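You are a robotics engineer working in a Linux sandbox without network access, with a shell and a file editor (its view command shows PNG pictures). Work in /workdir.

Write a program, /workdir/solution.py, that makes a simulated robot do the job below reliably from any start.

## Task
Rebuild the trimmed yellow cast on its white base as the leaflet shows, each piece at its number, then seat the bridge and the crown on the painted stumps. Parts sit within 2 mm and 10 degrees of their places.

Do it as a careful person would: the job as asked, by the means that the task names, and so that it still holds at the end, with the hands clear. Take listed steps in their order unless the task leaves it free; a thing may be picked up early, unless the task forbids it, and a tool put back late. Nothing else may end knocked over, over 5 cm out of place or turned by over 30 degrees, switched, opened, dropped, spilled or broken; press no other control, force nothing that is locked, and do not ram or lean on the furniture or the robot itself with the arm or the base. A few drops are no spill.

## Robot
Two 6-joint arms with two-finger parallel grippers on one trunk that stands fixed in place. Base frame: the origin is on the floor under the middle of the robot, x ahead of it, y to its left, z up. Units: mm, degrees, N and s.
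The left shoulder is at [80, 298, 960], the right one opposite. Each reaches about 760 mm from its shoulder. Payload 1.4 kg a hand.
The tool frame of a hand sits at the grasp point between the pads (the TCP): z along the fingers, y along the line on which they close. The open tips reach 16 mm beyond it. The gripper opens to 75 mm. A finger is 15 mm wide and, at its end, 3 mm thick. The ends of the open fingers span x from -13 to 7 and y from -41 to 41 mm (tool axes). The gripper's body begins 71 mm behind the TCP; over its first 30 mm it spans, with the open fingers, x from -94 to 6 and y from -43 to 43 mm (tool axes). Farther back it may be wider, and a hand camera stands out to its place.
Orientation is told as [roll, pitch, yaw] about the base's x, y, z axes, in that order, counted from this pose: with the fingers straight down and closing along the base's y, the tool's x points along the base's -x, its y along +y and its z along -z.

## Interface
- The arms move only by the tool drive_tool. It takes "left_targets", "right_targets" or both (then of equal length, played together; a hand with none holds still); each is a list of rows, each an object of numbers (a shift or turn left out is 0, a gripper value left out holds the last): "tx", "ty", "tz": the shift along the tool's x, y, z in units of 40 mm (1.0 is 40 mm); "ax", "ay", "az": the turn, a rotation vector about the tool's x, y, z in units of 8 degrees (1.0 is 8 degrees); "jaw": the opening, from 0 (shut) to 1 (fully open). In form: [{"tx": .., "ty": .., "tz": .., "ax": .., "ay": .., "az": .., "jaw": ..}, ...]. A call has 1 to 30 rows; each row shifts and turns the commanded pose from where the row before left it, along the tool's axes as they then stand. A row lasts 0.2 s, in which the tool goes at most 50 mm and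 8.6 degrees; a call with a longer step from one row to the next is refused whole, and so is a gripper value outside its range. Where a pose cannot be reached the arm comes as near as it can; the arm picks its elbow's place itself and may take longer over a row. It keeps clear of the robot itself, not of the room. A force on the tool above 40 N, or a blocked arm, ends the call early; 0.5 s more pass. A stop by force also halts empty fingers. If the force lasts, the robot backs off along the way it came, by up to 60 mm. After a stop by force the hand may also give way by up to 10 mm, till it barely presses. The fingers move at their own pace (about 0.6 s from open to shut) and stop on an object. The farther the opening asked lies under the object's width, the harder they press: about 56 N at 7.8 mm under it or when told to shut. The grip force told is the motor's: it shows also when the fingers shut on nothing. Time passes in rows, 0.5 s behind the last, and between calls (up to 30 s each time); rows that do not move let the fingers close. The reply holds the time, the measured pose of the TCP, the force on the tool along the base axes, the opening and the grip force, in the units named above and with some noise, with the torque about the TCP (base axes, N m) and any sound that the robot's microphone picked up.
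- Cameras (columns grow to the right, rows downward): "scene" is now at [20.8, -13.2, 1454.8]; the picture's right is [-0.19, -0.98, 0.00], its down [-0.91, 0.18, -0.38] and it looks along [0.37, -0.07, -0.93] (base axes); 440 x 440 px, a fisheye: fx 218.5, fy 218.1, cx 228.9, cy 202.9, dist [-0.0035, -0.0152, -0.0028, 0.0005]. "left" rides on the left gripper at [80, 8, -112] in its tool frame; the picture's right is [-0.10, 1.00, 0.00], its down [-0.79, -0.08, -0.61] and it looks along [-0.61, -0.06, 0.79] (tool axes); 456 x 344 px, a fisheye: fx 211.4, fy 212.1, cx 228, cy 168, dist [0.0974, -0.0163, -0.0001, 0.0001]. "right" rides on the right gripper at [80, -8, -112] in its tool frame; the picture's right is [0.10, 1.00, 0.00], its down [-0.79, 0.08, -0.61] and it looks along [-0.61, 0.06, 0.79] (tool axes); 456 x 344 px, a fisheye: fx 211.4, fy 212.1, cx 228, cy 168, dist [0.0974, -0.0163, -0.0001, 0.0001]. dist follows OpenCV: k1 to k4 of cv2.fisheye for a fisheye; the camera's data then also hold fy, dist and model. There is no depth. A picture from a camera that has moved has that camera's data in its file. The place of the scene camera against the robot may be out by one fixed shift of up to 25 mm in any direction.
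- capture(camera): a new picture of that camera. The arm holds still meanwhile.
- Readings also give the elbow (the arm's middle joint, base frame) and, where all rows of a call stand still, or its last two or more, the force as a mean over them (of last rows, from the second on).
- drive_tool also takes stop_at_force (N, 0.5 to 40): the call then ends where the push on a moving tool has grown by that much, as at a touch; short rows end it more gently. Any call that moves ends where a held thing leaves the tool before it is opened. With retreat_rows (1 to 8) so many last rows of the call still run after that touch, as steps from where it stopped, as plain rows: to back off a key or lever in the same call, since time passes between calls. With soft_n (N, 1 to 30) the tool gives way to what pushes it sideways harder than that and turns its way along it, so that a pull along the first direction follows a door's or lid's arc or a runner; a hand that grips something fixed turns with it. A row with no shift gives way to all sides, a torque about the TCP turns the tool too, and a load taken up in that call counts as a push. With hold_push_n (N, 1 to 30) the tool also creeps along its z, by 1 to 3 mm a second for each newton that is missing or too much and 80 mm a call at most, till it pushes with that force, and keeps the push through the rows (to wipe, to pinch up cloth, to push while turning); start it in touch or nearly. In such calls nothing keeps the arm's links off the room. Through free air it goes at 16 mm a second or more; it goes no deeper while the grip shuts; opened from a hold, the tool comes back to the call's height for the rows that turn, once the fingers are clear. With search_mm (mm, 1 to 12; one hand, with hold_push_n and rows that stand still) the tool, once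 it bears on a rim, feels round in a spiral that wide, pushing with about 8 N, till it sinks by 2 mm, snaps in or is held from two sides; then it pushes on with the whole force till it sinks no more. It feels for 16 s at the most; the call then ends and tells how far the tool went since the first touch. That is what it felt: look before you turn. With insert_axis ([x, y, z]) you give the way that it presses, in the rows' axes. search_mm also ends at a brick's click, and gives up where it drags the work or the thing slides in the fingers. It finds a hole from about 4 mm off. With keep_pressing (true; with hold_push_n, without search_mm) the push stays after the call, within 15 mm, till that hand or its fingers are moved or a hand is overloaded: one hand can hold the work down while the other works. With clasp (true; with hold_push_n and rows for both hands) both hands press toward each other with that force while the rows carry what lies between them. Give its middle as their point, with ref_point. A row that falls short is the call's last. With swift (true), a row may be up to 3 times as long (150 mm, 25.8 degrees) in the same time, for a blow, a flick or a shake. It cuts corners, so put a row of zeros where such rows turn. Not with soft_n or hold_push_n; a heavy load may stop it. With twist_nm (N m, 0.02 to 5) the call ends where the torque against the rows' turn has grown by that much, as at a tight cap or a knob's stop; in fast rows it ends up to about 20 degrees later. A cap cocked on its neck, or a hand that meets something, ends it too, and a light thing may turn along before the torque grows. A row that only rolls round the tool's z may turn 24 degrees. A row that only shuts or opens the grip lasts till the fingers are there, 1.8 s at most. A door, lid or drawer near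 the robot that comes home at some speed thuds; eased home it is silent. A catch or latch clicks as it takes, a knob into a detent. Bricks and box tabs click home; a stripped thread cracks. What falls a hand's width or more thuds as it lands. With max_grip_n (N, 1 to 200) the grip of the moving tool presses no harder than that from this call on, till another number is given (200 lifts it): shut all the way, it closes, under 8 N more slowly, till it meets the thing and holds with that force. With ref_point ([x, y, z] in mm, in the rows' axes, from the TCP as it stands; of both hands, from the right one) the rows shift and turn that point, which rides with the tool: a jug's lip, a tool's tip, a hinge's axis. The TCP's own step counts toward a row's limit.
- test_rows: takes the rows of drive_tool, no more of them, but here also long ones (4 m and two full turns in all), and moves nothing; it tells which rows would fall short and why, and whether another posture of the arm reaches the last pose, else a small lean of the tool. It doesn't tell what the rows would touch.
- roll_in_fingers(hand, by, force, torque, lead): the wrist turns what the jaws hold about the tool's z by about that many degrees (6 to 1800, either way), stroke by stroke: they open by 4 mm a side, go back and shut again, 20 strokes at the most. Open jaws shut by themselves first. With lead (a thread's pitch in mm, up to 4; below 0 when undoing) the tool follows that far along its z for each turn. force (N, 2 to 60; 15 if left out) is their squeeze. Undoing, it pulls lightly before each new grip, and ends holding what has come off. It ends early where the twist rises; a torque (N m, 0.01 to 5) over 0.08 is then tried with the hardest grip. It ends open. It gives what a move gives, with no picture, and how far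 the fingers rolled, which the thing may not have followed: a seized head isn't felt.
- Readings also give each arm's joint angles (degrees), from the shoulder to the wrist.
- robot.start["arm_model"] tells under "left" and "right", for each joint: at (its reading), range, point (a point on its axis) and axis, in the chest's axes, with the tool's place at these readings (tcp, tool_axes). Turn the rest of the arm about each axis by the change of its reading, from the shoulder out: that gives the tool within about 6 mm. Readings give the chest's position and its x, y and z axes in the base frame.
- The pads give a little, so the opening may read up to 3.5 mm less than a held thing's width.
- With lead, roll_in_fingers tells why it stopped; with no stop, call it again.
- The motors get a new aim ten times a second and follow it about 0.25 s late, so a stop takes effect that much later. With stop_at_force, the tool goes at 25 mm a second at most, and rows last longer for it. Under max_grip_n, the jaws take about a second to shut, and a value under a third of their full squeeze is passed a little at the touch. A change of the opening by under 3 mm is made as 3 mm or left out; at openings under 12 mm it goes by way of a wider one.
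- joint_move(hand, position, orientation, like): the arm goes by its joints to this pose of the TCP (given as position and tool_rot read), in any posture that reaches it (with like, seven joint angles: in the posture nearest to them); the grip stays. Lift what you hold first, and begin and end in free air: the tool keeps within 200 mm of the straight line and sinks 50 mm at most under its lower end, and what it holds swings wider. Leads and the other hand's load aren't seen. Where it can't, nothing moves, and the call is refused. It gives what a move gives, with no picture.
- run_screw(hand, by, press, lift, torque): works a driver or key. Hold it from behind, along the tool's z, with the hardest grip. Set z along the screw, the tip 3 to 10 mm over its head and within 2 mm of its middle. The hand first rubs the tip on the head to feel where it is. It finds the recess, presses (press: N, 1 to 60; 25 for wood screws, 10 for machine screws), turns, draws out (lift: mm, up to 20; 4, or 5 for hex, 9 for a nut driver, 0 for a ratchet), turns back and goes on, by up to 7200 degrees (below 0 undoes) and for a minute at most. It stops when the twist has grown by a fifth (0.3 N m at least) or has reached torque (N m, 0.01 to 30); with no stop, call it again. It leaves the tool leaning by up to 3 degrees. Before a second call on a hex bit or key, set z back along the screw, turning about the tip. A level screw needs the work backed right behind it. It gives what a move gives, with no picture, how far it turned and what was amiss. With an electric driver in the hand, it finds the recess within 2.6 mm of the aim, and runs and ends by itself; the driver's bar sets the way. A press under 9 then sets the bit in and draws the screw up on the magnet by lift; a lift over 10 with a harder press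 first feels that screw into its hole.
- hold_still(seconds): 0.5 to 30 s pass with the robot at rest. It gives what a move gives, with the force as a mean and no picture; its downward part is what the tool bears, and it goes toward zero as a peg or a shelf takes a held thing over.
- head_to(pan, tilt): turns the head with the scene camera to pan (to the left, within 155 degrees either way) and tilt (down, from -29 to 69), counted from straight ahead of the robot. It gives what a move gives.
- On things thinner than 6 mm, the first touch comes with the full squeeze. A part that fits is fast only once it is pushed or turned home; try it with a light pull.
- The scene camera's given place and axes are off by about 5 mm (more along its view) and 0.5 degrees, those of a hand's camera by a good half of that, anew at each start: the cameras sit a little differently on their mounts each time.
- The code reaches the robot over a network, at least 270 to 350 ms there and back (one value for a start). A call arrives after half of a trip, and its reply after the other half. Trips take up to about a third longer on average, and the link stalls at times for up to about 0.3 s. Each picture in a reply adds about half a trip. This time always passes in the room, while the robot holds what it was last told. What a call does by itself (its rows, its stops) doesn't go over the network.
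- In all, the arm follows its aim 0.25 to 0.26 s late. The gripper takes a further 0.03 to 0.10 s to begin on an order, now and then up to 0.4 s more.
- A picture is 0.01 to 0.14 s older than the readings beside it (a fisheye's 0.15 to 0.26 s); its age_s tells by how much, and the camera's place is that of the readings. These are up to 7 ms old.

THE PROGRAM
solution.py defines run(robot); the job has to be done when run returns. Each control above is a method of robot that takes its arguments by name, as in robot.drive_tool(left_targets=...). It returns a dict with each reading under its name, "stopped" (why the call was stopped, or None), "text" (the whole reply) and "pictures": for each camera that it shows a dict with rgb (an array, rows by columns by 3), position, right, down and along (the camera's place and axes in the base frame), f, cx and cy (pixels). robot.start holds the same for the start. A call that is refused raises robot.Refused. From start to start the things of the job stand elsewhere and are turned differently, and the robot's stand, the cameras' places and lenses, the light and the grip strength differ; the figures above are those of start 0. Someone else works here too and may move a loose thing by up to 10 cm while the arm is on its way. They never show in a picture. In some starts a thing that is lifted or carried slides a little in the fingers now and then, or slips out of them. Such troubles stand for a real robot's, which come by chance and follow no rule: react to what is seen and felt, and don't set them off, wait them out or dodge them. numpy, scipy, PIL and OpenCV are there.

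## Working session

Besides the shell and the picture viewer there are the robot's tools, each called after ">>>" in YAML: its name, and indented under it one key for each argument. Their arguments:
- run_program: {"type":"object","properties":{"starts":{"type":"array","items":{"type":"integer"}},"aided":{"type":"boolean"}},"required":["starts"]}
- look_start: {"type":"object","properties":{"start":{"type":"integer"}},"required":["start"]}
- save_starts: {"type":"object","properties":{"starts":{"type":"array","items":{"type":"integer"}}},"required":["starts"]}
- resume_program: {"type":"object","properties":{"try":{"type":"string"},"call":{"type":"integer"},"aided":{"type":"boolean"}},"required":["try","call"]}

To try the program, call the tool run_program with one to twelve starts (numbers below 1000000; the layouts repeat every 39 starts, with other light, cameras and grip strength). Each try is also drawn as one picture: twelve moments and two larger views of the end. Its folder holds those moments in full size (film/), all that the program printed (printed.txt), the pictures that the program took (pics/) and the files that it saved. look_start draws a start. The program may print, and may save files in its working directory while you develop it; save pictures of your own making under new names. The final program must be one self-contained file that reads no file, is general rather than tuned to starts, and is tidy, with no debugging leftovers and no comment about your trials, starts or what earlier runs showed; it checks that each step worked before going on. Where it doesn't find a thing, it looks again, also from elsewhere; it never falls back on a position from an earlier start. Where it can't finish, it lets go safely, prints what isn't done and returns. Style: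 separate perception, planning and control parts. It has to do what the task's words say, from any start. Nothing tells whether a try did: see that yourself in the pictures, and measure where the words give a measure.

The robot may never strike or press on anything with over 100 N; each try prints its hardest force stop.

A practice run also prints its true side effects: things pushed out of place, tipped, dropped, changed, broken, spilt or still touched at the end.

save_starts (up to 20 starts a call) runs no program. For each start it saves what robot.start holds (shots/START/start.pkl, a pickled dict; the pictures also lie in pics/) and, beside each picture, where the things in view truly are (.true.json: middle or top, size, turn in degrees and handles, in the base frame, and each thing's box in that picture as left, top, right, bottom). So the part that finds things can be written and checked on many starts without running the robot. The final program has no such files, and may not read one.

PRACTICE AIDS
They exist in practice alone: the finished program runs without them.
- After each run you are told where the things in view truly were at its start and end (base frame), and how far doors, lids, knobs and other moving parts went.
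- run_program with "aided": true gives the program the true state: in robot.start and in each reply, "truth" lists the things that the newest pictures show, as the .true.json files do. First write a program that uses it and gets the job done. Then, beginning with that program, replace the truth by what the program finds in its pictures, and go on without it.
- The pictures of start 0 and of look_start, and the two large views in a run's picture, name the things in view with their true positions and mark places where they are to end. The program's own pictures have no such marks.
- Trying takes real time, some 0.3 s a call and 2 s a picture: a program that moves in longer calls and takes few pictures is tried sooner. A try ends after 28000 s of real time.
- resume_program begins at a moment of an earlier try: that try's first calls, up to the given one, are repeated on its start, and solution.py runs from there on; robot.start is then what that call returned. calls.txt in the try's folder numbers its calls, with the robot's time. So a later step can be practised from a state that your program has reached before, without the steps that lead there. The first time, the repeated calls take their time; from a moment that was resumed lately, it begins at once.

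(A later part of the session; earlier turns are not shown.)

```bash
cd /workdir && cat src/55_routes.py src/57_grips.py
```

```text
# ======================================================================================
# Planning: routes, and places to look from.
# ======================================================================================

def upright_tool(yaw, pitch, roll=0.0):
    """A stack of tool poses at the origin, turned from fingers-down by angles in degrees."""
    yaw, pitch, roll = np.radians(np.broadcast_arrays(yaw, pitch, roll))
    poses = np.tile(np.eye(4), yaw.shape + (1, 1))
    poses[..., :3, :3] = rotations(2, yaw) @ rotations(1, pitch) @ rotations(0, roll) @ FINGERS_DOWN[:3, :3]
    return poses


def viewpoints(calibration, room, target, distances, aims, opening, slack=20.0):
    """The reachable, clear tool poses that show the target at those distances and aims.

    An aim is the angle from the tool's z toward the fingers, as seen from the camera.
    Returns their joints, and the cameras' places.
    """
    outward = np.degrees(np.arctan2(*(target - calibration.kinematics.root)[1::-1]))
    yaw, pitch, roll, distance, aim = (a.ravel() for a in np.meshgrid(
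        outward + np.arange(-110, 111, 20), np.arange(-66, 13, 11), (-22, 0, 22), distances, np.radians(aims)))
    poses = upright_tool(yaw, pitch, roll)
    in_tool = calibration.mount[:3, 3] + distance[:, None] * np.c_[-np.sin(aim), 0 * aim, np.cos(aim)]
    poses[:, :3, 3] = target - np.einsum("nij,nj->ni", poses[:, :3, :3], in_tool)
    joints = calibration.joints_for(poses)
    keep = (calibration.kinematics.margin(joints) > 5) & (poses[:, 2, 3] > BENCH + 54)
    poses, joints = poses[keep], joints[keep]
    keep = np.minimum(*room.clearance(poses, opening)) > slack
    return joints[keep], (poses[keep] @ calibration.mount)[:, :3, 3]


def posture_toward(calibration, room, target, distances, cost, slack):
    """The posture that shows a target from near by, and from the side that costs least, or None."""
    joints, cameras = viewpoints(calibration, room, target, distances, (5, 14), 0, slack)
    if not len(joints):
        return None
    return joints[np.argmin(cost(unit(cameras - target)) + np.linalg.norm(cameras - target, axis=1) / 250
                            + np.abs(joints[:, 4:] - [90, 0]).sum(1) / 1200)]


def calibration_posture(calibration, room, opening, tried, near):
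    """A posture that shows the base: from afar a plain one, from near the one that is most unlike the others."""
    target = room.base[:3, 3]
    for distances in ((115, 150), (150, 190), (190, 240))[0 if near else 1:]:
        joints, cameras = viewpoints(calibration, room, target, distances, (10, 16), opening, 15 if near else 35)
        steep = unit(cameras - target)[:, 2]
        joints, steep = joints[steep > 0.6], steep[steep > 0.6]
        if len(joints) > 20:
            break
    if not len(joints):
        raise Trouble("an arm cannot look at the base")
    weights = [2, 1, 1, 1.5, 1.5, 1]
    unlike = np.min([np.linalg.norm((joints - other) * weights, axis=1) for other in tried or [0]], 0)
    plain = 100 * steep - np.abs(joints[:, 4:] - [90, 0]).sum(1)
    return joints[np.argmax(unlike if near else np.minimum(unlike, 40) * 3 + plain)]


def route(calibration, room, start, goal, opening, load=None):
    """Waypoints of joints from start to goal that keep clear of the room, or None."""
    ends = calibration.tool(np.array([start, goal]))
    needed = np.minimum(15.0, np.minimum(*room.clearance(ends, opening, load=load)) - 1.5)

    def lowest(poses):
        return carried(poses, finger_points(opening) if load is None else load)[..., 2].min(-1)

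    def raised(pose, rise, back):
        away = -room.leaflet[:3, 1] * back + [0, 0, rise]
        for drawn_in in (0, 25, 50, 90):
            joints = calibration.joints_for(shift(*(away - drawn_in * unit((pose[:3, 3] - calibration.kinematics.root) * [1, 1, 0]))) @ pose)
            if calibration.kinematics.margin(joints) > 0:
                break
        return joints

    def stretch(a, b, straight):
        joints = np.linspace(a, b, int(np.abs(b - a).max() / 2.5) + 2)
        if straight:
            poses = calibration.tool(joints)
            poses[:, :3, 3] = np.linspace(poses[0, :3, 3], poses[-1, :3, 3], len(poses))
            joints = calibration.joints_for(poses)
        return joints[1:]

    lifts = [(0, 0), (22, 0), (45, 0), (80, 20), (130, 60), (60, 80), (190, 120)]
    for first, last in sorted(itertools.product(lifts, lifts), key=lambda pair: np.sum(pair)):
        up, over = raised(ends[0], *first), raised(ends[1], *last)
        for straight in (True, False) if load is not None else (False, True):
            path = np.vstack([stretch(start, up, False), stretch(up, over, straight), stretch(over, goal, False)])
            if calibration.kinematics.margin(path).min() < min(0, calibration.kinematics.margin(start) - 0.1):
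                continue
            poses = calibration.tool(path)
            from_ends = np.linalg.norm(poses[:, None, :3, 3] - ends[:, :3, 3], axis=2)
            aside = np.linalg.norm(poses[:, None, :2, 3] - ends[:, :2, 3], axis=2)
            if (lowest(poses) < np.minimum((lowest(ends) - 2 + 0.3 * aside).min(1), BENCH + 44)).any():
                continue
            if (np.minimum(*room.clearance(poses, opening, load=load)) > np.minimum(needed + 0.15 * from_ends, 20).min(1)).all():
                return path
    return None


# ======================================================================================
# Planning: how to grip a part, and where to put it down for another grip.
# ======================================================================================

PICK_PLAY, RELEASE_PLAY = 14.0, 9.0


@dataclass
class Grips:
    """Ways to hold a part: the tool's poses in the part's frame, the widths held, and how poor each grip is."""
    poses: np.ndarray
    widths: np.ndarray
    costs: np.ndarray

    def __getitem__(self, index):
        return Grips(self.poses[index], self.widths[index], self.costs[index])


def grips_across(part, frame):
    """The grips that close along the y axis of a frame on the part, rated by how the pads bear."""
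    step, half, far = 0.5, 90, 1e5
    x, z = np.meshgrid(*[np.arange(-half, half + 1) * step] * 2, indexing="ij")
    faces = []
    for side in (1, -1):
        eye = apply(frame, (0, side * far, 0))
        distance, _ = part.shape.cast(eye, unit(apply(frame, np.c_[x.ravel(), 0 * x.ravel(), z.ravel()]) - eye))
        faces.append(np.maximum(far - distance, -99).reshape(x.shape).astype(np.float32))
    pad = np.array([(u, v) for v in np.arange(15.5, -4, -1.2) for u in np.arange(5.7, v - 21.7, -1.2)])
    places = np.stack(np.meshgrid(*[np.arange(-10, 10.1, 1.0)] * 2, indexing="ij"), -1)
    found = []
    for angle, flip in itertools.product(np.arange(-180, 180, 7.5), (0, 180)):
        axes = turn("y", angle) @ turn("z", flip) @ FINGERS_DOWN
        points = places[:, :, None] + (pad - PAD_MIDDLE[::2]) @ axes[:3:2, :3:2].T
        cells = np.round(points / step).astype(int) + half
        heights = np.array([face[cells[..., 0], cells[..., 1]] for face in faces])
        tops = heights.max(-1)
        bearing = np.clip(1 - (tops[..., None] - heights) / 0.9, 0, 1) * (heights > -99)
        bearing /= bearing.sum(-1, keepdims=True) + 1e-9
        centres = bearing @ pad
        spreads = (np.einsum("sijp,pa,pb->sijab", bearing, pad, pad, optimize=True) - centres[..., None] * centres[..., None, :]).mean(0)
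        apart = (centres[0] - centres[1])[..., None]
        skew = (apart * np.linalg.solve(spreads + 0.5 * np.eye(2), apart)).sum((-1, -2))
        size = np.maximum(np.linalg.det(spreads), 0) ** 0.25
        quality = (size + ndimage.minimum_filter(size, 3)) / 2 * np.exp(-1.2 * skew)
        for i, j in np.argwhere(quality > 0.5):
            tool = frame @ shift(places[i, j, 0], (tops[0, i, j] - tops[1, i, j]) / 2, places[i, j, 1]) @ axes @ shift(*-PAD_MIDDLE)
            u, v = centres[:, i, j].mean(0)
            found.append((tool, tops[:, i, j].sum(), quality[i, j], apply(tool, (u, 0, v))))
    return found


def tip_heights(tools, widths):
    """The height of the lowest point of the open fingers."""
    return carried(tools, PAD_CORNERS)[..., 2].min(-1) - np.abs(tools[..., 2, 1]) * (widths + PICK_PLAY + 6) / 2


def fair_grips(tools, widths, floor):
    """Which tool poses come from above, close about level and keep the fingers over a floor."""
    return (tip_heights(tools, widths) > floor + 0.3) & (tools[:, 2, 2] < -0.55) & (np.abs(tools[:, 2, 1]) < 0.5)


@functools.lru_cache(maxsize=None)
def grips_of(part):
    """The fair grips of a part: across the arch, and along it or over its height."""
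    body = shift(0, 0, 5)
    turns = [turn("z", 0), turn("z", 90)]
    if np.ptp(part.hull[:, 0]) > 20:
        turns = [turn("z", yaw) for yaw in (-16, -8, 0, 8, 16)] + [turn("x", 90)]
    poses, widths, quality, contacts = map(np.array, zip(*(grip for axes in turns for grip in grips_across(part, body @ axes))))
    fair = [fair_grips(pose @ poses, widths, 0.0) for pose in [shift(0, 0, -0.27 * part.entry)] + part.rests]
    usual = quality[fair[0] & (poses[:, 2, 2] < -0.9) & (np.abs(poses[:, 1, 1]) > 0.9)].max()
    costs = 2.0 * np.maximum(np.log(usual / quality), -0.05) + 0.07 * np.linalg.norm(contacts - body[:3, 3], axis=1)
    classes = np.unique(poses[:, :3, :3].round(2).reshape(-1, 9), axis=0, return_inverse=True)[1].ravel()
    keep = np.zeros(len(costs), bool)
    for first, second in itertools.combinations_with_replacement(fair, 2):
        order = np.array([k for k in np.lexsort((costs, classes)) if first[k] and second[k] and costs[k] < 2.5], int)
        keep[order[np.arange(len(order)) - np.searchsorted(classes[order], classes[order]) < 4]] = True
    return Grips(poses, widths, costs)[keep]


def hover_rise(tools, part, pose):
    """How far over its grips of a lying or standing part the open hand is clear of it."""
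    return apply(pose, part.hull)[:, 2].max() + 15 - carried(tools, PAD_CORNERS)[..., 2].min(-1)


def lifted(tools, rise):
    tools = np.array(tools)
    tools[..., 2, 3] += rise
    return tools


def reach_costs(calibrations, tools, rises):
    """The strain on the arms at tool poses and at some heights over them."""
    costs = np.zeros((len(calibrations),) + tools.shape[:-2])
    for cost, calibration in zip(costs, calibrations):
        for rise in rises:
            joints = calibration.joints_for(lifted(tools, rise))
            margin = calibration.kinematics.margin(joints)
            strain = 0.06 * np.maximum(11 - margin, 0) + 0.02 * np.maximum(45 - joints[..., 2], 0) + np.abs(joints[..., 4] - 90) / 150
            cost[...] = np.maximum(cost, np.where(margin > 3, strain, np.inf))
    return costs


def add_crowding(room, part, costs, tools, openings, least, wanted):
    """Adds the cost of the room that the hand lacks to those of the costs that are finite."""
    live = np.flatnonzero(np.isfinite(costs).any(0))
    for opening in np.unique(np.round(openings[live] * 2)):
        some = live[np.round(openings[live] * 2) == opening]
        body, tips = room.clearance(tools[some], opening / 2, part)
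        costs[:, some] += np.where((body > 7) & (tips > least), 0.04 * np.maximum(16 - body, 0) + 0.3 * np.maximum(wanted - tips, 0), np.inf)


class Planner:
    """Finds the grip that takes a part to its seat, if need be by way of the bench and further grips.

    Costs come as arrays with a row for each arm and a column for each grip.
    """

    STAGE_COST, SEAT_HOVER = 3.0, 33.0

    def __init__(self, part, room, calibrations, shunned=()):
        self.part, self.room, self.calibrations, self.grips = part, room, calibrations, grips_of(part)
        self.own = np.tile(self.grips.costs, (len(calibrations), 1))
        for arm, grip in shunned:
            self.own[arm] += 0.8 * (np.einsum("nij,ij->n", self.grips.poses[:, :3, :3], grip[:3, :3]) > 2.9)
        self.finish = self.seat_costs(self.grips)
        self.stages, self.table, self.checked = [], np.zeros((0,) + self.own.shape), []

    def seat_costs(self, grips):
        part, seat = self.part, self.room.base @ self.part.seat
        tools, hover = seat @ grips.poses, self.SEAT_HOVER + part.foot - part.seat[2, 3]
        sight = unit(carried(grips.poses, self.calibrations[0].mount[None, :3, 3] * [1, 0, 1])[:, 0])
        slant, tilt = np.degrees(np.arccos(np.clip([sight[:, 2], -grips.poses[:, 2, 2]], -1, 1)))
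        costs = reach_costs(self.calibrations, tools, (0, hover)) + 0.012 * tilt + 0.05 * np.maximum(np.abs(slant - 36) - 18, 0)
        costs[:, (tilt > 55) | (slant > 76) | (carried(tools, PAD_CORNERS)[..., 2].min(-1) < self.room.base[2, 3] + 2.2)] = np.inf
        short = 0.3 * part.entry
        add_crowding(self.room, self.part, costs, lifted(tools, short), grips.widths, -0.6, 1.5)
        add_crowding(self.room, self.part, costs, lifted(tools, short), grips.widths + RELEASE_PLAY, 0.5, 1.5)
        add_crowding(self.room, self.part, costs, lifted(tools, hover), grips.widths, 3, 0)
        return costs

    def rest_costs(self, grips, pose, floor, thorough=True):
        """The costs of gripping the part, or letting it go, where it rests at a pose."""
        tools = pose @ grips.poses
        costs = np.full((len(self.calibrations), len(tools)), np.inf)
        tips, fair = tip_heights(tools, grips.widths) - floor, fair_grips(tools, grips.widths, floor)
        fair[fair] = carried(tools[fair], HAND_CORNERS)[..., 2].min(-1) > BENCH + 7
        rise = hover_rise(tools[fair], self.part, pose)
        costs[:, fair] = reach_costs(self.calibrations, tools[fair], (0, rise) if thorough else (rise,)) + 0.6 * (1 + tools[fair, 2, 2])
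        if thorough:
            add_crowding(self.room, self.part, costs, lifted(tools, np.maximum(4 - tips, 0)), grips.widths + PICK_PLAY, 0.5, 3)
            add_crowding(self.room, self.part, costs, lifted(tools, 30), grips.widths + PICK_PLAY, 3, 0)
        return costs

    def add_stages(self, rests, near):
        """Adds the poses of those rests on clear spots of the bench to the places for a change of grip."""
        room_left = ndimage.distance_transform_edt(self.room.open_bench) * CELL
        for find in self.room.loose.values():
            if find.part is not self.part:
                room_left = np.minimum(room_left, np.linalg.norm(GRID[..., :2] - find.middle[:2], axis=2) - 15)
        reach = np.min([np.linalg.norm((GRID - c.kinematics.root)[..., :2], axis=2) for c in self.calibrations], 0)
        merit = np.minimum(room_left, 60) - 0.15 * np.maximum(reach - 420, 0) - 0.3 * np.maximum(290 - GRID[..., 0], 0)
        merit[room_left < 24] = -np.inf
        for _ in range(9):
            cell = np.unravel_index(merit.argmax(), merit.shape)
            if not np.isfinite(merit[cell]):
                break
            spot = GRID[cell]
            merit[np.linalg.norm(GRID - spot, axis=2) < 55] = -np.inf
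            way = np.linalg.norm(spot - near) + np.linalg.norm(spot - self.room.base[:3, 3])
            cost = self.STAGE_COST + way / 1000 + 0.01 * max(50 - room_left[cell], 0)
            self.stages += [(shift(*spot) @ turn("z", yaw) @ rest, cost) for rest in rests for yaw in range(0, 360, 20)]
        rows = [np.float32(self.rest_costs(self.grips, pose, BENCH, False)) for pose, _ in self.stages[len(self.table):]]
        self.table = np.array(list(self.table) + rows, np.float32).reshape((-1,) + self.own.shape)
        self.checked += [False] * len(rows)

    def values(self):
        """What is left to pay from each stage on, and from each grip on."""
        fees, value, onward = np.array([cost for _, cost in self.stages]), self.finish, np.zeros(0)
        for _ in range(3 if self.stages else 0):
            onward = fees + (self.table + np.float32(self.own + value)).min((1, 2))
            value = np.minimum(self.finish, (self.table + np.float32(onward)[:, None, None]).min(0))
        return onward, value

    def solve(self, near, choose):
        """The first step of the cheapest plan; choose gives that step, its cost, and the stage that it leads to."""
        for rests in ([], self.part.rests[:1], self.part.rests[1:6]):
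            if rests and len({lean(pose).round() for pose, _ in self.stages}) < 1 + (rests[0] is not self.part.upright):
                self.add_stages(rests, near)
            for _ in range(40):
                onward, value = self.values()
                step, cost, stage = choose(onward, value)
                if not np.isfinite(cost) or stage is None or self.checked[stage]:
                    break
                self.table[stage], self.checked[stage] = self.rest_costs(self.grips, self.stages[stage][0], BENCH), True
            if cost < self.STAGE_COST + 1 or (rests and np.isfinite(cost)):
                return step
        raise Trouble("no grip takes the %s to its seat" % self.part.name)

    def first_grip(self, find):
        """The arm's index and the grip for a part where it was found."""
        floor = self.room.base[2, 3] if find.floor is None else find.floor
        start = self.own + self.rest_costs(self.grips, find.pose, floor)

        def choose(onward, value):
            arm, grip = np.unravel_index((start + value).argmin(), start.shape)
            staged = value[arm, grip] < self.finish[arm, grip]
            return (arm, self.grips[grip]), (start + value)[arm, grip], (self.table[:, arm, grip] + onward).argmin() if staged else None

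        return self.solve(find.middle, choose)

    def destination(self, arm, held, width, near, must_stage=False):
        """Where to put down a part that an arm holds, or None if it can go to its seat."""
        grip = Grips(inverse(held)[None], np.array([width]), np.zeros(1))
        direct = np.inf if must_stage else self.seat_costs(grip)[arm, 0]
        if np.isfinite(direct) and (not self.stages or direct < self.STAGE_COST):
            return None

        def choose(onward, _):
            best = (None, direct, None)
            for stage in np.argsort(onward):
                if onward[stage] >= best[1]:
                    break
                pose = self.stages[stage][0]
                if onward[stage] + self.rest_costs(grip, pose, BENCH, False)[arm, 0] < best[1]:
                    best = min(best, (pose, onward[stage] + self.rest_costs(grip, pose, BENCH)[arm, 0], stage), key=lambda item: item[1])
            return best

        return self.solve(near, choose)
```

```bash
cd /workdir && cat src/60_arm.py src/70_job.py
```

```text
# ======================================================================================
# Control: one arm.
# ======================================================================================

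class Arm:
    """Moves an arm along paths of joints, making up for their softness, friction and play."""

    STIFFNESS = np.array([80, 80, 80, 10, 10, 10.0])
    LAG = np.array([0.30, 0.72, 0.62, 0.55, 0.42, 0.40])
    SAG = np.array([0.0, 0.12, 0.08, -0.03, 0.0, 0.0])
    PLAY = np.array([0.24, 0.0, 0.0, 0.0, 0.05, 0.04])
    LEAST_STEP = np.array([0.18, 0.35, 0.40, 0.40, 0.32, 0.22])
    SCATTER = np.array([0.16, 0.17, 0.22, 0.17, 0.14, 0.12])

    def __init__(self, robot, hand):
        self.robot, self.hand = robot, hand
        self.calibration = Calibration(hand)
        self.kinematics = self.calibration.kinematics
        self.jaw = 1.0
        self.joints = None
        self._read(robot.start)
        self.command = self.kinematics.forward(self.motors)

    def _read(self, reply, passed=()):
        """Takes the motors' angles; the joints trail them through their play."""
        axes = Rotation.from_euler("xyz", reply[self.hand + "_tool_rot"], degrees=True).as_matrix()
        self.motors = self.kinematics.solve(make_pose(axes @ FINGERS_DOWN[:3, :3], reply[self.hand + "_position"]))
        joints = self.motors if self.joints is None else self.joints
        for command in passed:
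            joints = np.clip(joints, command - self.LAG - self.PLAY, command + self.LAG + self.PLAY)
        self.joints = np.clip(joints, self.motors - self.PLAY, self.motors + self.PLAY)
        self.opening = reply[self.hand + "_width"]
        self.reply = reply

    @property
    def tool(self):
        return self.calibration.tool(self.joints)

    @property
    def relaxed(self):
        """The command under which no joint is pulled from where it is."""
        return self.motors - self.SAG

    def reset_command(self):
        """Makes the commanded pose known again, by commanding the pose that is read."""
        command = self.kinematics.forward(self.relaxed)
        angles = Rotation.from_matrix(command[:3, :3] @ FINGERS_DOWN[:3, :3]).as_euler("xyz", degrees=True)
        self._read(self.robot.joint_move(hand=self.hand, position=command[:3, 3].tolist(), orientation=angles.tolist()))
        self.command = command

    def look(self):
        picture = Picture(self.robot.capture(camera=self.hand)["pictures"][self.hand], self.calibration.white)
        motors = self.kinematics.solve(picture.camera @ inverse(self.calibration.nominal_mount))
        self.motors, self.joints = motors, np.clip(self.joints, motors - self.PLAY, motors + self.PLAY)
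        picture.joints, picture.opening = self.joints, self.opening
        picture.camera = self.calibration.camera(self.joints)
        return picture

    def send(self, commands, **options):
        """Plays commanded joints, a row each, or more where the step is too long."""
        poses = [self.command]
        for pose in self.kinematics.forward(np.asarray(commands)):
            count = int(np.max(np.divide(separation(poses[-1], pose), (48, 8.2)))) + 1
            poses += [between(poses[-1], pose, (k + 1) / count) for k in range(count)]
        for first in range(0, len(poses) - 1, 30):
            batch, rows = poses[first:first + 31], []
            for last, pose in zip(batch, batch[1:]):
                twist = to_twist(inverse(last) @ pose)
                steps = np.r_[twist[:3] / 40, np.degrees(twist[3:]) / 8].tolist()
                rows.append(dict(zip(("tx", "ty", "tz", "ax", "ay", "az"), steps), jaw=self.jaw))
            reply = self.robot.drive_tool(**{self.hand + "_targets": rows}, **options)
            self._read(reply, () if reply["stopped"] else self.kinematics.solve(np.array(batch)))
            self.command = batch[-1]
            if reply["stopped"]:
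                self.reset_command()
                raise Trouble("the %s arm was stopped: %s" % (self.hand, reply["stopped"]))

    def led(self, path):
        """The commands that draw the joints along a path, and the one that lets them rest at its end."""
        steps = np.diff(np.vstack([self.joints, path]), axis=0)
        share = np.abs(steps).max(1, keepdims=True) / (np.abs(steps).max(1).sum() + 1e-9)
        ways = np.tanh((steps / (share + 1e-9) / 0.2) ** 3)
        ends = path[-1] + self.PLAY * ways[-1] + (self.motors - self.joints) * (1 - np.abs(ways[-1]))
        return list(path + (self.LAG + self.PLAY) * ways + (self.motors - self.joints) * (1 - np.abs(ways)) - self.SAG), ends - self.SAG

    def paced(self, waypoints, speed):
        """Rows along straight stretches of joints, starting and ending gently; speed is in mm a row."""
        corners = np.vstack([self.joints, waypoints])
        fine = np.vstack([np.linspace(a, b, 12, endpoint=False) for a, b in zip(corners, corners[1:])] + [corners[-1:]])
        poses = self.kinematics.forward(fine)
        moves = np.linalg.norm(np.diff(poses[:, :3, 3], axis=0), axis=1)
        turns = Rotation.from_matrix(poses[1:, :3, :3] @ poses[:-1, :3, :3].transpose(0, 2, 1)).magnitude()
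        way = np.r_[0, np.cumsum(np.maximum(moves / speed, np.degrees(turns) / min(6.0, speed / 3)) + 1e-9)]
        count = int(np.ceil(way[-1])) + 2
        pace = np.minimum(1, np.minimum(np.arange(1, count + 1), np.arange(count, 0, -1)) / 3)
        marks = np.cumsum(pace) / pace.sum() * way[-1]
        return np.array([np.interp(marks, way, column) for column in fine.T]).T

    def glide(self, waypoints, speed=38, rest=1):
        if np.abs(self.kinematics.solve(self.command) - self.motors).max() > 7:
            self.reset_command()
        commands, end = self.led(self.paced(np.atleast_2d(waypoints), speed))
        self.send(commands + commands[-1:] + [end] * rest)

    def line_to(self, pose):
        return self.calibration.joints_for(np.array([between(self.tool, pose, f) for f in np.linspace(0, 1, 7)[1:]]))

    def slide(self, pose, speed=8):
        """Moves the tool straight to a pose, as far as the joints allow."""
        self.glide(np.clip(self.line_to(pose), self.kinematics.LOW, self.kinematics.HIGH), speed)

    def rise(self, height, speed=7):
        self.slide(shift(0, 0, height) @ self.tool, speed)

    def relax(self):
        self.send([self.relaxed])

    def lower(self, pose):
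        """Lowers the tool gently to about a pose, until it bears on something. Returns whether it does."""
        self.slide(shift(0, 0, -2) @ pose, 4)
        while self.tool[2, 3] > pose[2, 3] - 12:
            height = self.tool[2, 3]
            self.slide(make_pose(pose[:3, :3], (*pose[:2, 3], height - 5)), 4)
            note(kind='lower',z=height-pose[2,3],moved=height-self.tool[2,3]) #DEV
            if height - self.tool[2, 3] < 1.8:
                return True
        return False

    def set_fingers(self, opening, rows=3, **options):
        self.jaw = float(np.clip(opening / FULL_OPENING, 0, 1))
        self.send([self.relaxed] * rows, **options)

    def jacobian(self, point):
        return self.kinematics.jacobian(self.joints + self.calibration.offsets(self.joints), point)

    def load(self, force, point):
        """What to add to a command so that a point of the tool pushes down with a force (N)."""
        return np.degrees(np.degrees(self.jacobian(point)[2]) / 1000 * -force / self.STIFFNESS)

    def miss(self, pose, point):
        """The shift (mm) and the turn (degrees) that a point of the tool lacks to be at a pose."""
        change = change_between(self.tool @ shift(*point), pose @ shift(*point))
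        return np.r_[change[:3], np.degrees(change[3:])]

    def small_step(self, change, point, weights, moving=(0, 0, 0, 0, 0, 0)):
        """The joints' step that best gives a point of the tool a small shift (mm) and turn (degrees).

        A joint either sticks or slips by some tenths of a degree, so only those move that help,
        besides those that are moving anyway. The first joint has too much play to be of use.
        """
        jacobian, wanted = np.asarray(weights)[:, None] * self.jacobian(point), np.asarray(weights) * change
        best = (np.inf, np.zeros(6))
        for chosen in itertools.product((False,), *[(False, True)] * 5):
            chosen = np.logical_or(chosen, moving)
            columns, step = jacobian[:, chosen], np.zeros(6)
            step[chosen] = np.linalg.solve(columns.T @ columns + 0.05 * np.eye(chosen.sum()), columns.T @ wanted)
            doubt = np.hypot(0.7 * self.SCATTER, np.maximum(self.LEAST_STEP - np.abs(step), 0)) * (chosen & ~np.array(moving, bool))
            spread = jacobian * doubt * np.array([1, 1, 0 if any(moving) else 1, 1, 1, 1])[:, None]
            cost = ((wanted - jacobian @ step) ** 2).sum() + (spread ** 2).sum()
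            if cost < best[0]:
                best = (cost, step)
        return best[1]

    def stepped(self, step):
        """The commands that draw the joints by a small step, and that let them rest there."""
        way = np.sign(step)
        rest = np.where(way == 0, self.motors, self.joints + step + self.PLAY * way) - self.SAG
        return rest + self.LAG * way, rest

    def nudge(self, change, point, weights):
        """One small step toward a shift and a turn of a point of the tool."""
        drawn, rest = self.stepped(self.small_step(change, point, weights))
        self.send([(self.relaxed + drawn) / 2] + [drawn] * 3 + [rest])

    def peck(self, change, point, bearing):
        """Moves a point of the tool over a surface and sets it down with a light push; the shoulder does the lifting."""
        shoulder = np.eye(6)[1]
        step = self.small_step(change, point, (1, 1, 3, 0.25, 0.25, 0.25), shoulder)
        up = shoulder / self.jacobian(point)[2, 1]
        lead = np.sign(up) * self.LAG
        drawn, rest = self.stepped(step * (1 - shoulder))
        landing = rest + step * shoulder - lead
        rows = [self.relaxed + 2 * up + lead] * 2 if bearing else []
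        high = step * shoulder + 2 * up + lead if bearing else 0
        self.send(rows + [drawn + high] * 2 + [rest + high] + [landing - 1.5 * up] * 2
                  + [landing + self.load(force, point) for force in (1.5, 3, 3, 3)])

    def press(self, force, point, shake=1.0):
        """Pushes down at a point of the tool, and shakes the wrist a little so that nothing jams."""
        pushing = self.relaxed + self.load(force, point)
        sways = [(0, 0, 0, *shake * size * np.array([np.cos(a), np.sin(a), np.cos(2 * a)]))
                 for a, size in zip(np.arange(8) * np.pi / 2, (1, 1, 1, 1, 0.7, 0.7, 0.4, 0.4))]
        self.send([(self.relaxed + pushing) / 2, pushing] + [pushing + sway for sway in sways] + [pushing])


# ======================================================================================
# Control: getting to know the bench.
# ======================================================================================

class Workplace:
    """The two arms and what is known of the bench. One arm works while the other is parked."""

    PARKED = {"left": shift(215, 320, 1010) @ FINGERS_DOWN, "right": shift(215, -340, 1010) @ FINGERS_DOWN}

    def __init__(self, robot):
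        self.robot = robot
        self.arms = [Arm(robot, hand) for hand in ("left", "right")]
        self.room = Room()
        self.active = None

    def travel(self, arm, goal, load=None):
        if self.active not in (None, arm):
            self.park(self.active)
        self.active = arm
        opening = arm.jaw * FULL_OPENING if load is None else arm.opening
        waypoints = route(arm.calibration, self.room, arm.joints, goal, opening, load)
        if waypoints is None:
            raise Trouble("no clear way for the %s arm" % arm.hand)
        arm.glide(waypoints, 38 if load is None else 24, rest=2)

    def park(self, arm):
        self.travel(arm, arm.kinematics.solve(self.PARKED[arm.hand]))
        self.active = None

    def view(self, arm, ignore=None, steadiness=(1e-3, 1e-3)):
        """Takes a picture with a hand's camera; the fingers and the loose parts, but for one, may hide things in it."""
        picture = arm.look()
        parts = [(part.shape, find.pose) for part, find in self.room.loose.items() if part is not ignore]
        return View(picture, picture.camera, [(fingers(arm.opening), arm.tool)] + parts, information(*steadiness))

    def overview(self):
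        """Parks the arms, and finds the base and the leaflet roughly with the head's camera."""
        for arm in self.arms:
            arm.reset_command()
            arm.glide(arm.line_to(self.PARKED[arm.hand]))
        for pan, tilt in ((0, 58), (20, 50), (-20, 66)):
            self.robot.head_to(pan=pan, tilt=tilt)
            picture = Picture(self.robot.capture(camera="scene")["pictures"]["scene"])
            centre = find_white_disc(picture, (500, 0), (300, 400))
            if centre is not None:
                self.room.base = shift(*centre[:2], BENCH + BASE_HEIGHT)
                self.room.leaflet = find_leaflet([picture], centre, 300, (-90, 90))
            if self.room.leaflet is not None:
                return
        raise Trouble("the base or the leaflet is not to be seen")

    def calibrate(self):
        """Shows each arm the base, and its own fingers, until their places are known."""
        sightings, pictures = [], []
        for arm in self.arms:
            tried, own, gains = [], [], []
            for _ in range(14):
                seen = sum(s.calibration is arm.calibration for s in sightings)
                arm.jaw = 0.0 if seen > 1 and arm.calibration.fingers else 1.0
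                tried.append(calibration_posture(arm.calibration, self.room, arm.jaw * FULL_OPENING, tried, seen > 1))
                self.travel(arm, tried[-1])
                own.append(arm.look())
                if arm.jaw:
                    sight_fingers(arm.calibration, own)
                own[-1].camera = arm.calibration.camera(arm.joints)
                view = View(own[-1], own[-1].camera, [(fingers(arm.opening), arm.tool)])
                fit = find_base(view, self.room.base[:3, 3], 25 if seen else 60)
                if fit is None:
                    continue
                gains.append(white_gains(view.picture, fit.pose))
                sightings.append(Sighting(arm.calibration, view, fit))
                base, misfit = calibrate(sightings)
                self.room.leaflet = shift(*(base - self.room.base)[:3, 3]) @ self.room.leaflet
                self.room.base = base
                if sum(s.calibration is arm.calibration for s, m in zip(sightings, misfit) if m < 9) >= 7:
                    break
            else:
                raise Trouble("the %s camera does not see the base well" % arm.hand)
            arm.calibration.white = np.median(gains, 0)
            pictures += [(arm, picture.balanced(arm.calibration.white)) for picture in own]
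            for owner, picture in pictures:
                picture.camera = owner.calibration.camera(picture.joints)
            leaflet = find_leaflet([p for _, p in pictures], self.room.leaflet[:3, 3], 60, heading(self.room.leaflet) + np.array([-8, 8]))
            if leaflet is not None:
                self.room.leaflet, self.room.leaflet_doubt = leaflet, 8.0 if arm is self.arms[-1] else 15.0
        for _, picture in pictures:
            self.room.survey.add(picture)

    def survey(self, turned=0.0):
        """Looks over the bench in front of the leaflet with both hands' cameras."""
        middle = apply(inverse(self.room.leaflet), self.room.base[:3, 3])[0]
        targets = [apply(self.room.leaflet, (middle + x, y, 0)) for x, y in ((-170, -260), (-170, -90), (0, -90), (0, -270), (190, -260), (190, -90))]
        for arm in sorted(self.arms, key=lambda arm: arm is not self.active):
            arm.jaw = 0.0
            for target in targets:
                outward = unit((target - arm.kinematics.root) * [1, 1, 0])
                side = unit(apply(turn("z", turned), -0.45 * outward) + [0, 0, 1])
                joints = posture_toward(arm.calibration, self.room, target, (200, 240, 290), lambda sides: -sides @ side, 25)
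                if joints is not None:
                    self.travel(arm, joints)
                    self.room.survey.add(arm.look())

    def close_view(self, point, cost):
        """A near view of a point, from the side that costs least; cost rates unit vectors toward the camera."""
        options = []
        for arm in self.arms:
            joints = posture_toward(arm.calibration, self.room, point, (100, 120, 145, 180), cost, 14)
            if joints is not None:
                sight = arm.calibration.camera(joints)[:3, 3] - point
                options.append((cost(unit(sight)) + np.linalg.norm(sight) / 250 + 0.12 * (arm is not self.active), arm, joints))
        if not options:
            raise Trouble("no arm can look at %s" % np.round(point))
        _, arm, joints = min(options, key=lambda option: option[0])
        arm.jaw = 0.0
        self.travel(arm, joints)
        return self.view(arm, None, (2.5, 1.0))

    def recognise(self, parts, views, point):
        """The likely finds at a point, on whatever may bear a part there."""
        survey, racks = self.room.survey, self.room.survey.racks()
        on_rack, near_rack = racks[cell_of(point)], cv2.dilate(np.uint8(racks), disc(5))[cell_of(point)]
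        bearers = [(True, BENCH + RACK_TOP), (False, BENCH), (False, BENCH + RACK_TOP)] if near_rack else [(False, BENCH)]
        if near_rack and not on_rack:
            bearers[:2] = bearers[1::-1]
        finds = []
        for racked, floor in bearers:
            along = survey.rack_heading(point) if racked else None
            yaws = range(0, 360, 12) if along is None else (along, along + 180)
            finds += [find for find in identify(parts, views, point, racked, floor, yaws)
                      if find.part is not CROWN or along is None or find.pose[:2, 0] @ turn("z", along)[:2, 0] > 0]
            if max((find.score for find in finds), default=0) > 1.0:
                break
        return sorted(finds, key=lambda find: -find.score)

    def examine(self, parts, point):
        """Looks at a spot from several sides, until it is plain which of the parts lies there and how."""
        views, finds = [], []
        for count in range(4):
            sides = [unit(view.camera[:3, 3] - point) for view in views]
            face = finds[0].pose[:3, 1] if finds and parts[0].material == "yellow" else None
            if face is not None and max(abs(face @ side) for side in sides) > 0.55:
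                face = None
            try:
                views.append(self.close_view(point, lambda d: np.abs(d[..., 2] - 0.65) + sum(np.maximum(d @ side - 0.4, 0) for side in sides)
                                             + (0 if face is None else 3 * np.maximum(0.7 - np.abs(d @ face), 0))))
            except Trouble:
                break
            finds = self.recognise(parts, views, point)
            note(kind='examine',views=[(np.uint8(np.clip(v.picture.rgb,0,255)),v.camera,v.picture.opening,v.others[0][1]) for v in views[-1:]],point=point,racked=bool(finds) and finds[0].racked,finds=[(f.part.name,f.pose,f.score) for f in finds],count=count,parts=[p.name for p in parts]) #DEV
            if not finds or finds[0].score < (0.75 if count else 0.55):
                break
            point = finds[0].middle
            rivals = [find.score for find in finds if find.part is not finds[0].part or separation(find.pose, finds[0].pose)[1] > 40]
            if count and (parts[0].material != "yellow" or finds[0].score - max(rivals, default=0) > 0.08):
                break
        for view in views:
            self.room.survey.add(view.picture)
        return finds[0] if finds and finds[0].score > 0.9 else None

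    def find_parts(self):
        """Keeps the finds that the survey bears out, and examines its other spots until no part is missing."""
        def explains(find, material, spot):
            reach = np.linalg.norm(apply(find.pose, find.part.hull)[:, :2] - spot[:2], axis=1).min()
            return reach < (14 if material == find.part.material else 20 * (material == "porcelain"))

        room = self.room
        spots = [(material, spot) for material in ("yellow", "porcelain") for spot in room.survey.spots(material)
                 if room.from_base(spot) > -2 and room.from_leaflet(spot) + room.leaflet_doubt > 8]
        note(kind='spots',spots=list(spots)) #DEV
        room.loose = {part: find for part, find in room.loose.items() if any(explains(find, *spot) for spot in spots if spot[0] == part.material)}
        while spots:
            missing = [part for part in PARTS if part not in room.loose and part not in room.seated]
            spots = [spot for spot in spots if not any(explains(find, *spot) for find in room.loose.values())
                     and any(part.material == spot[0] for part in missing)]
            room.map_heights([spot for _, spot in spots])
            if spots:
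                material, spot = spots.pop(0)
                find = self.examine([part for part in missing if part.material == material], spot)
                if find:
                    room.loose[find.part] = find
        room.map_heights()

    def find_cast(self):
        """Finds the base anew, near where it was."""
        room = self.room
        for half, distances in ((40, (150, 190)), (130, (230, 280)), (130, (190, 240))):
            for arm in sorted(self.arms, key=lambda arm: arm is not self.active):
                joints = posture_toward(arm.calibration, room, room.base[:3, 3], distances, lambda sides: -sides[..., 2], 35)
                if joints is not None:
                    self.travel(arm, joints)
                    view = self.view(arm)
                    fit = track_base(view, room.base, room.seated)
                    fit = fit if fit.support > 0.7 else find_base(view, room.base[:3, 3], half, room.seated)
                    if fit is not None:
                        room.base = shift(*fit.pose[:2, 3], BENCH + BASE_HEIGHT) @ turn("z", heading(fit.pose))
                        return
        raise Trouble("the base is not to be seen")

    def seek(self, part):
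        """Surveys the bench anew, from other sides, until a part is found."""
        for turns in ((40, -40), (0, 80, -80)):
            self.room.survey = Survey()
            self.find_cast()
            for turned in turns:
                self.survey(turned)
            self.find_parts()
            if part in self.room.loose:
                return self.room.loose[part]
            self.room.loose = {}
        raise Trouble("the %s is not to be found" % part.name)
```

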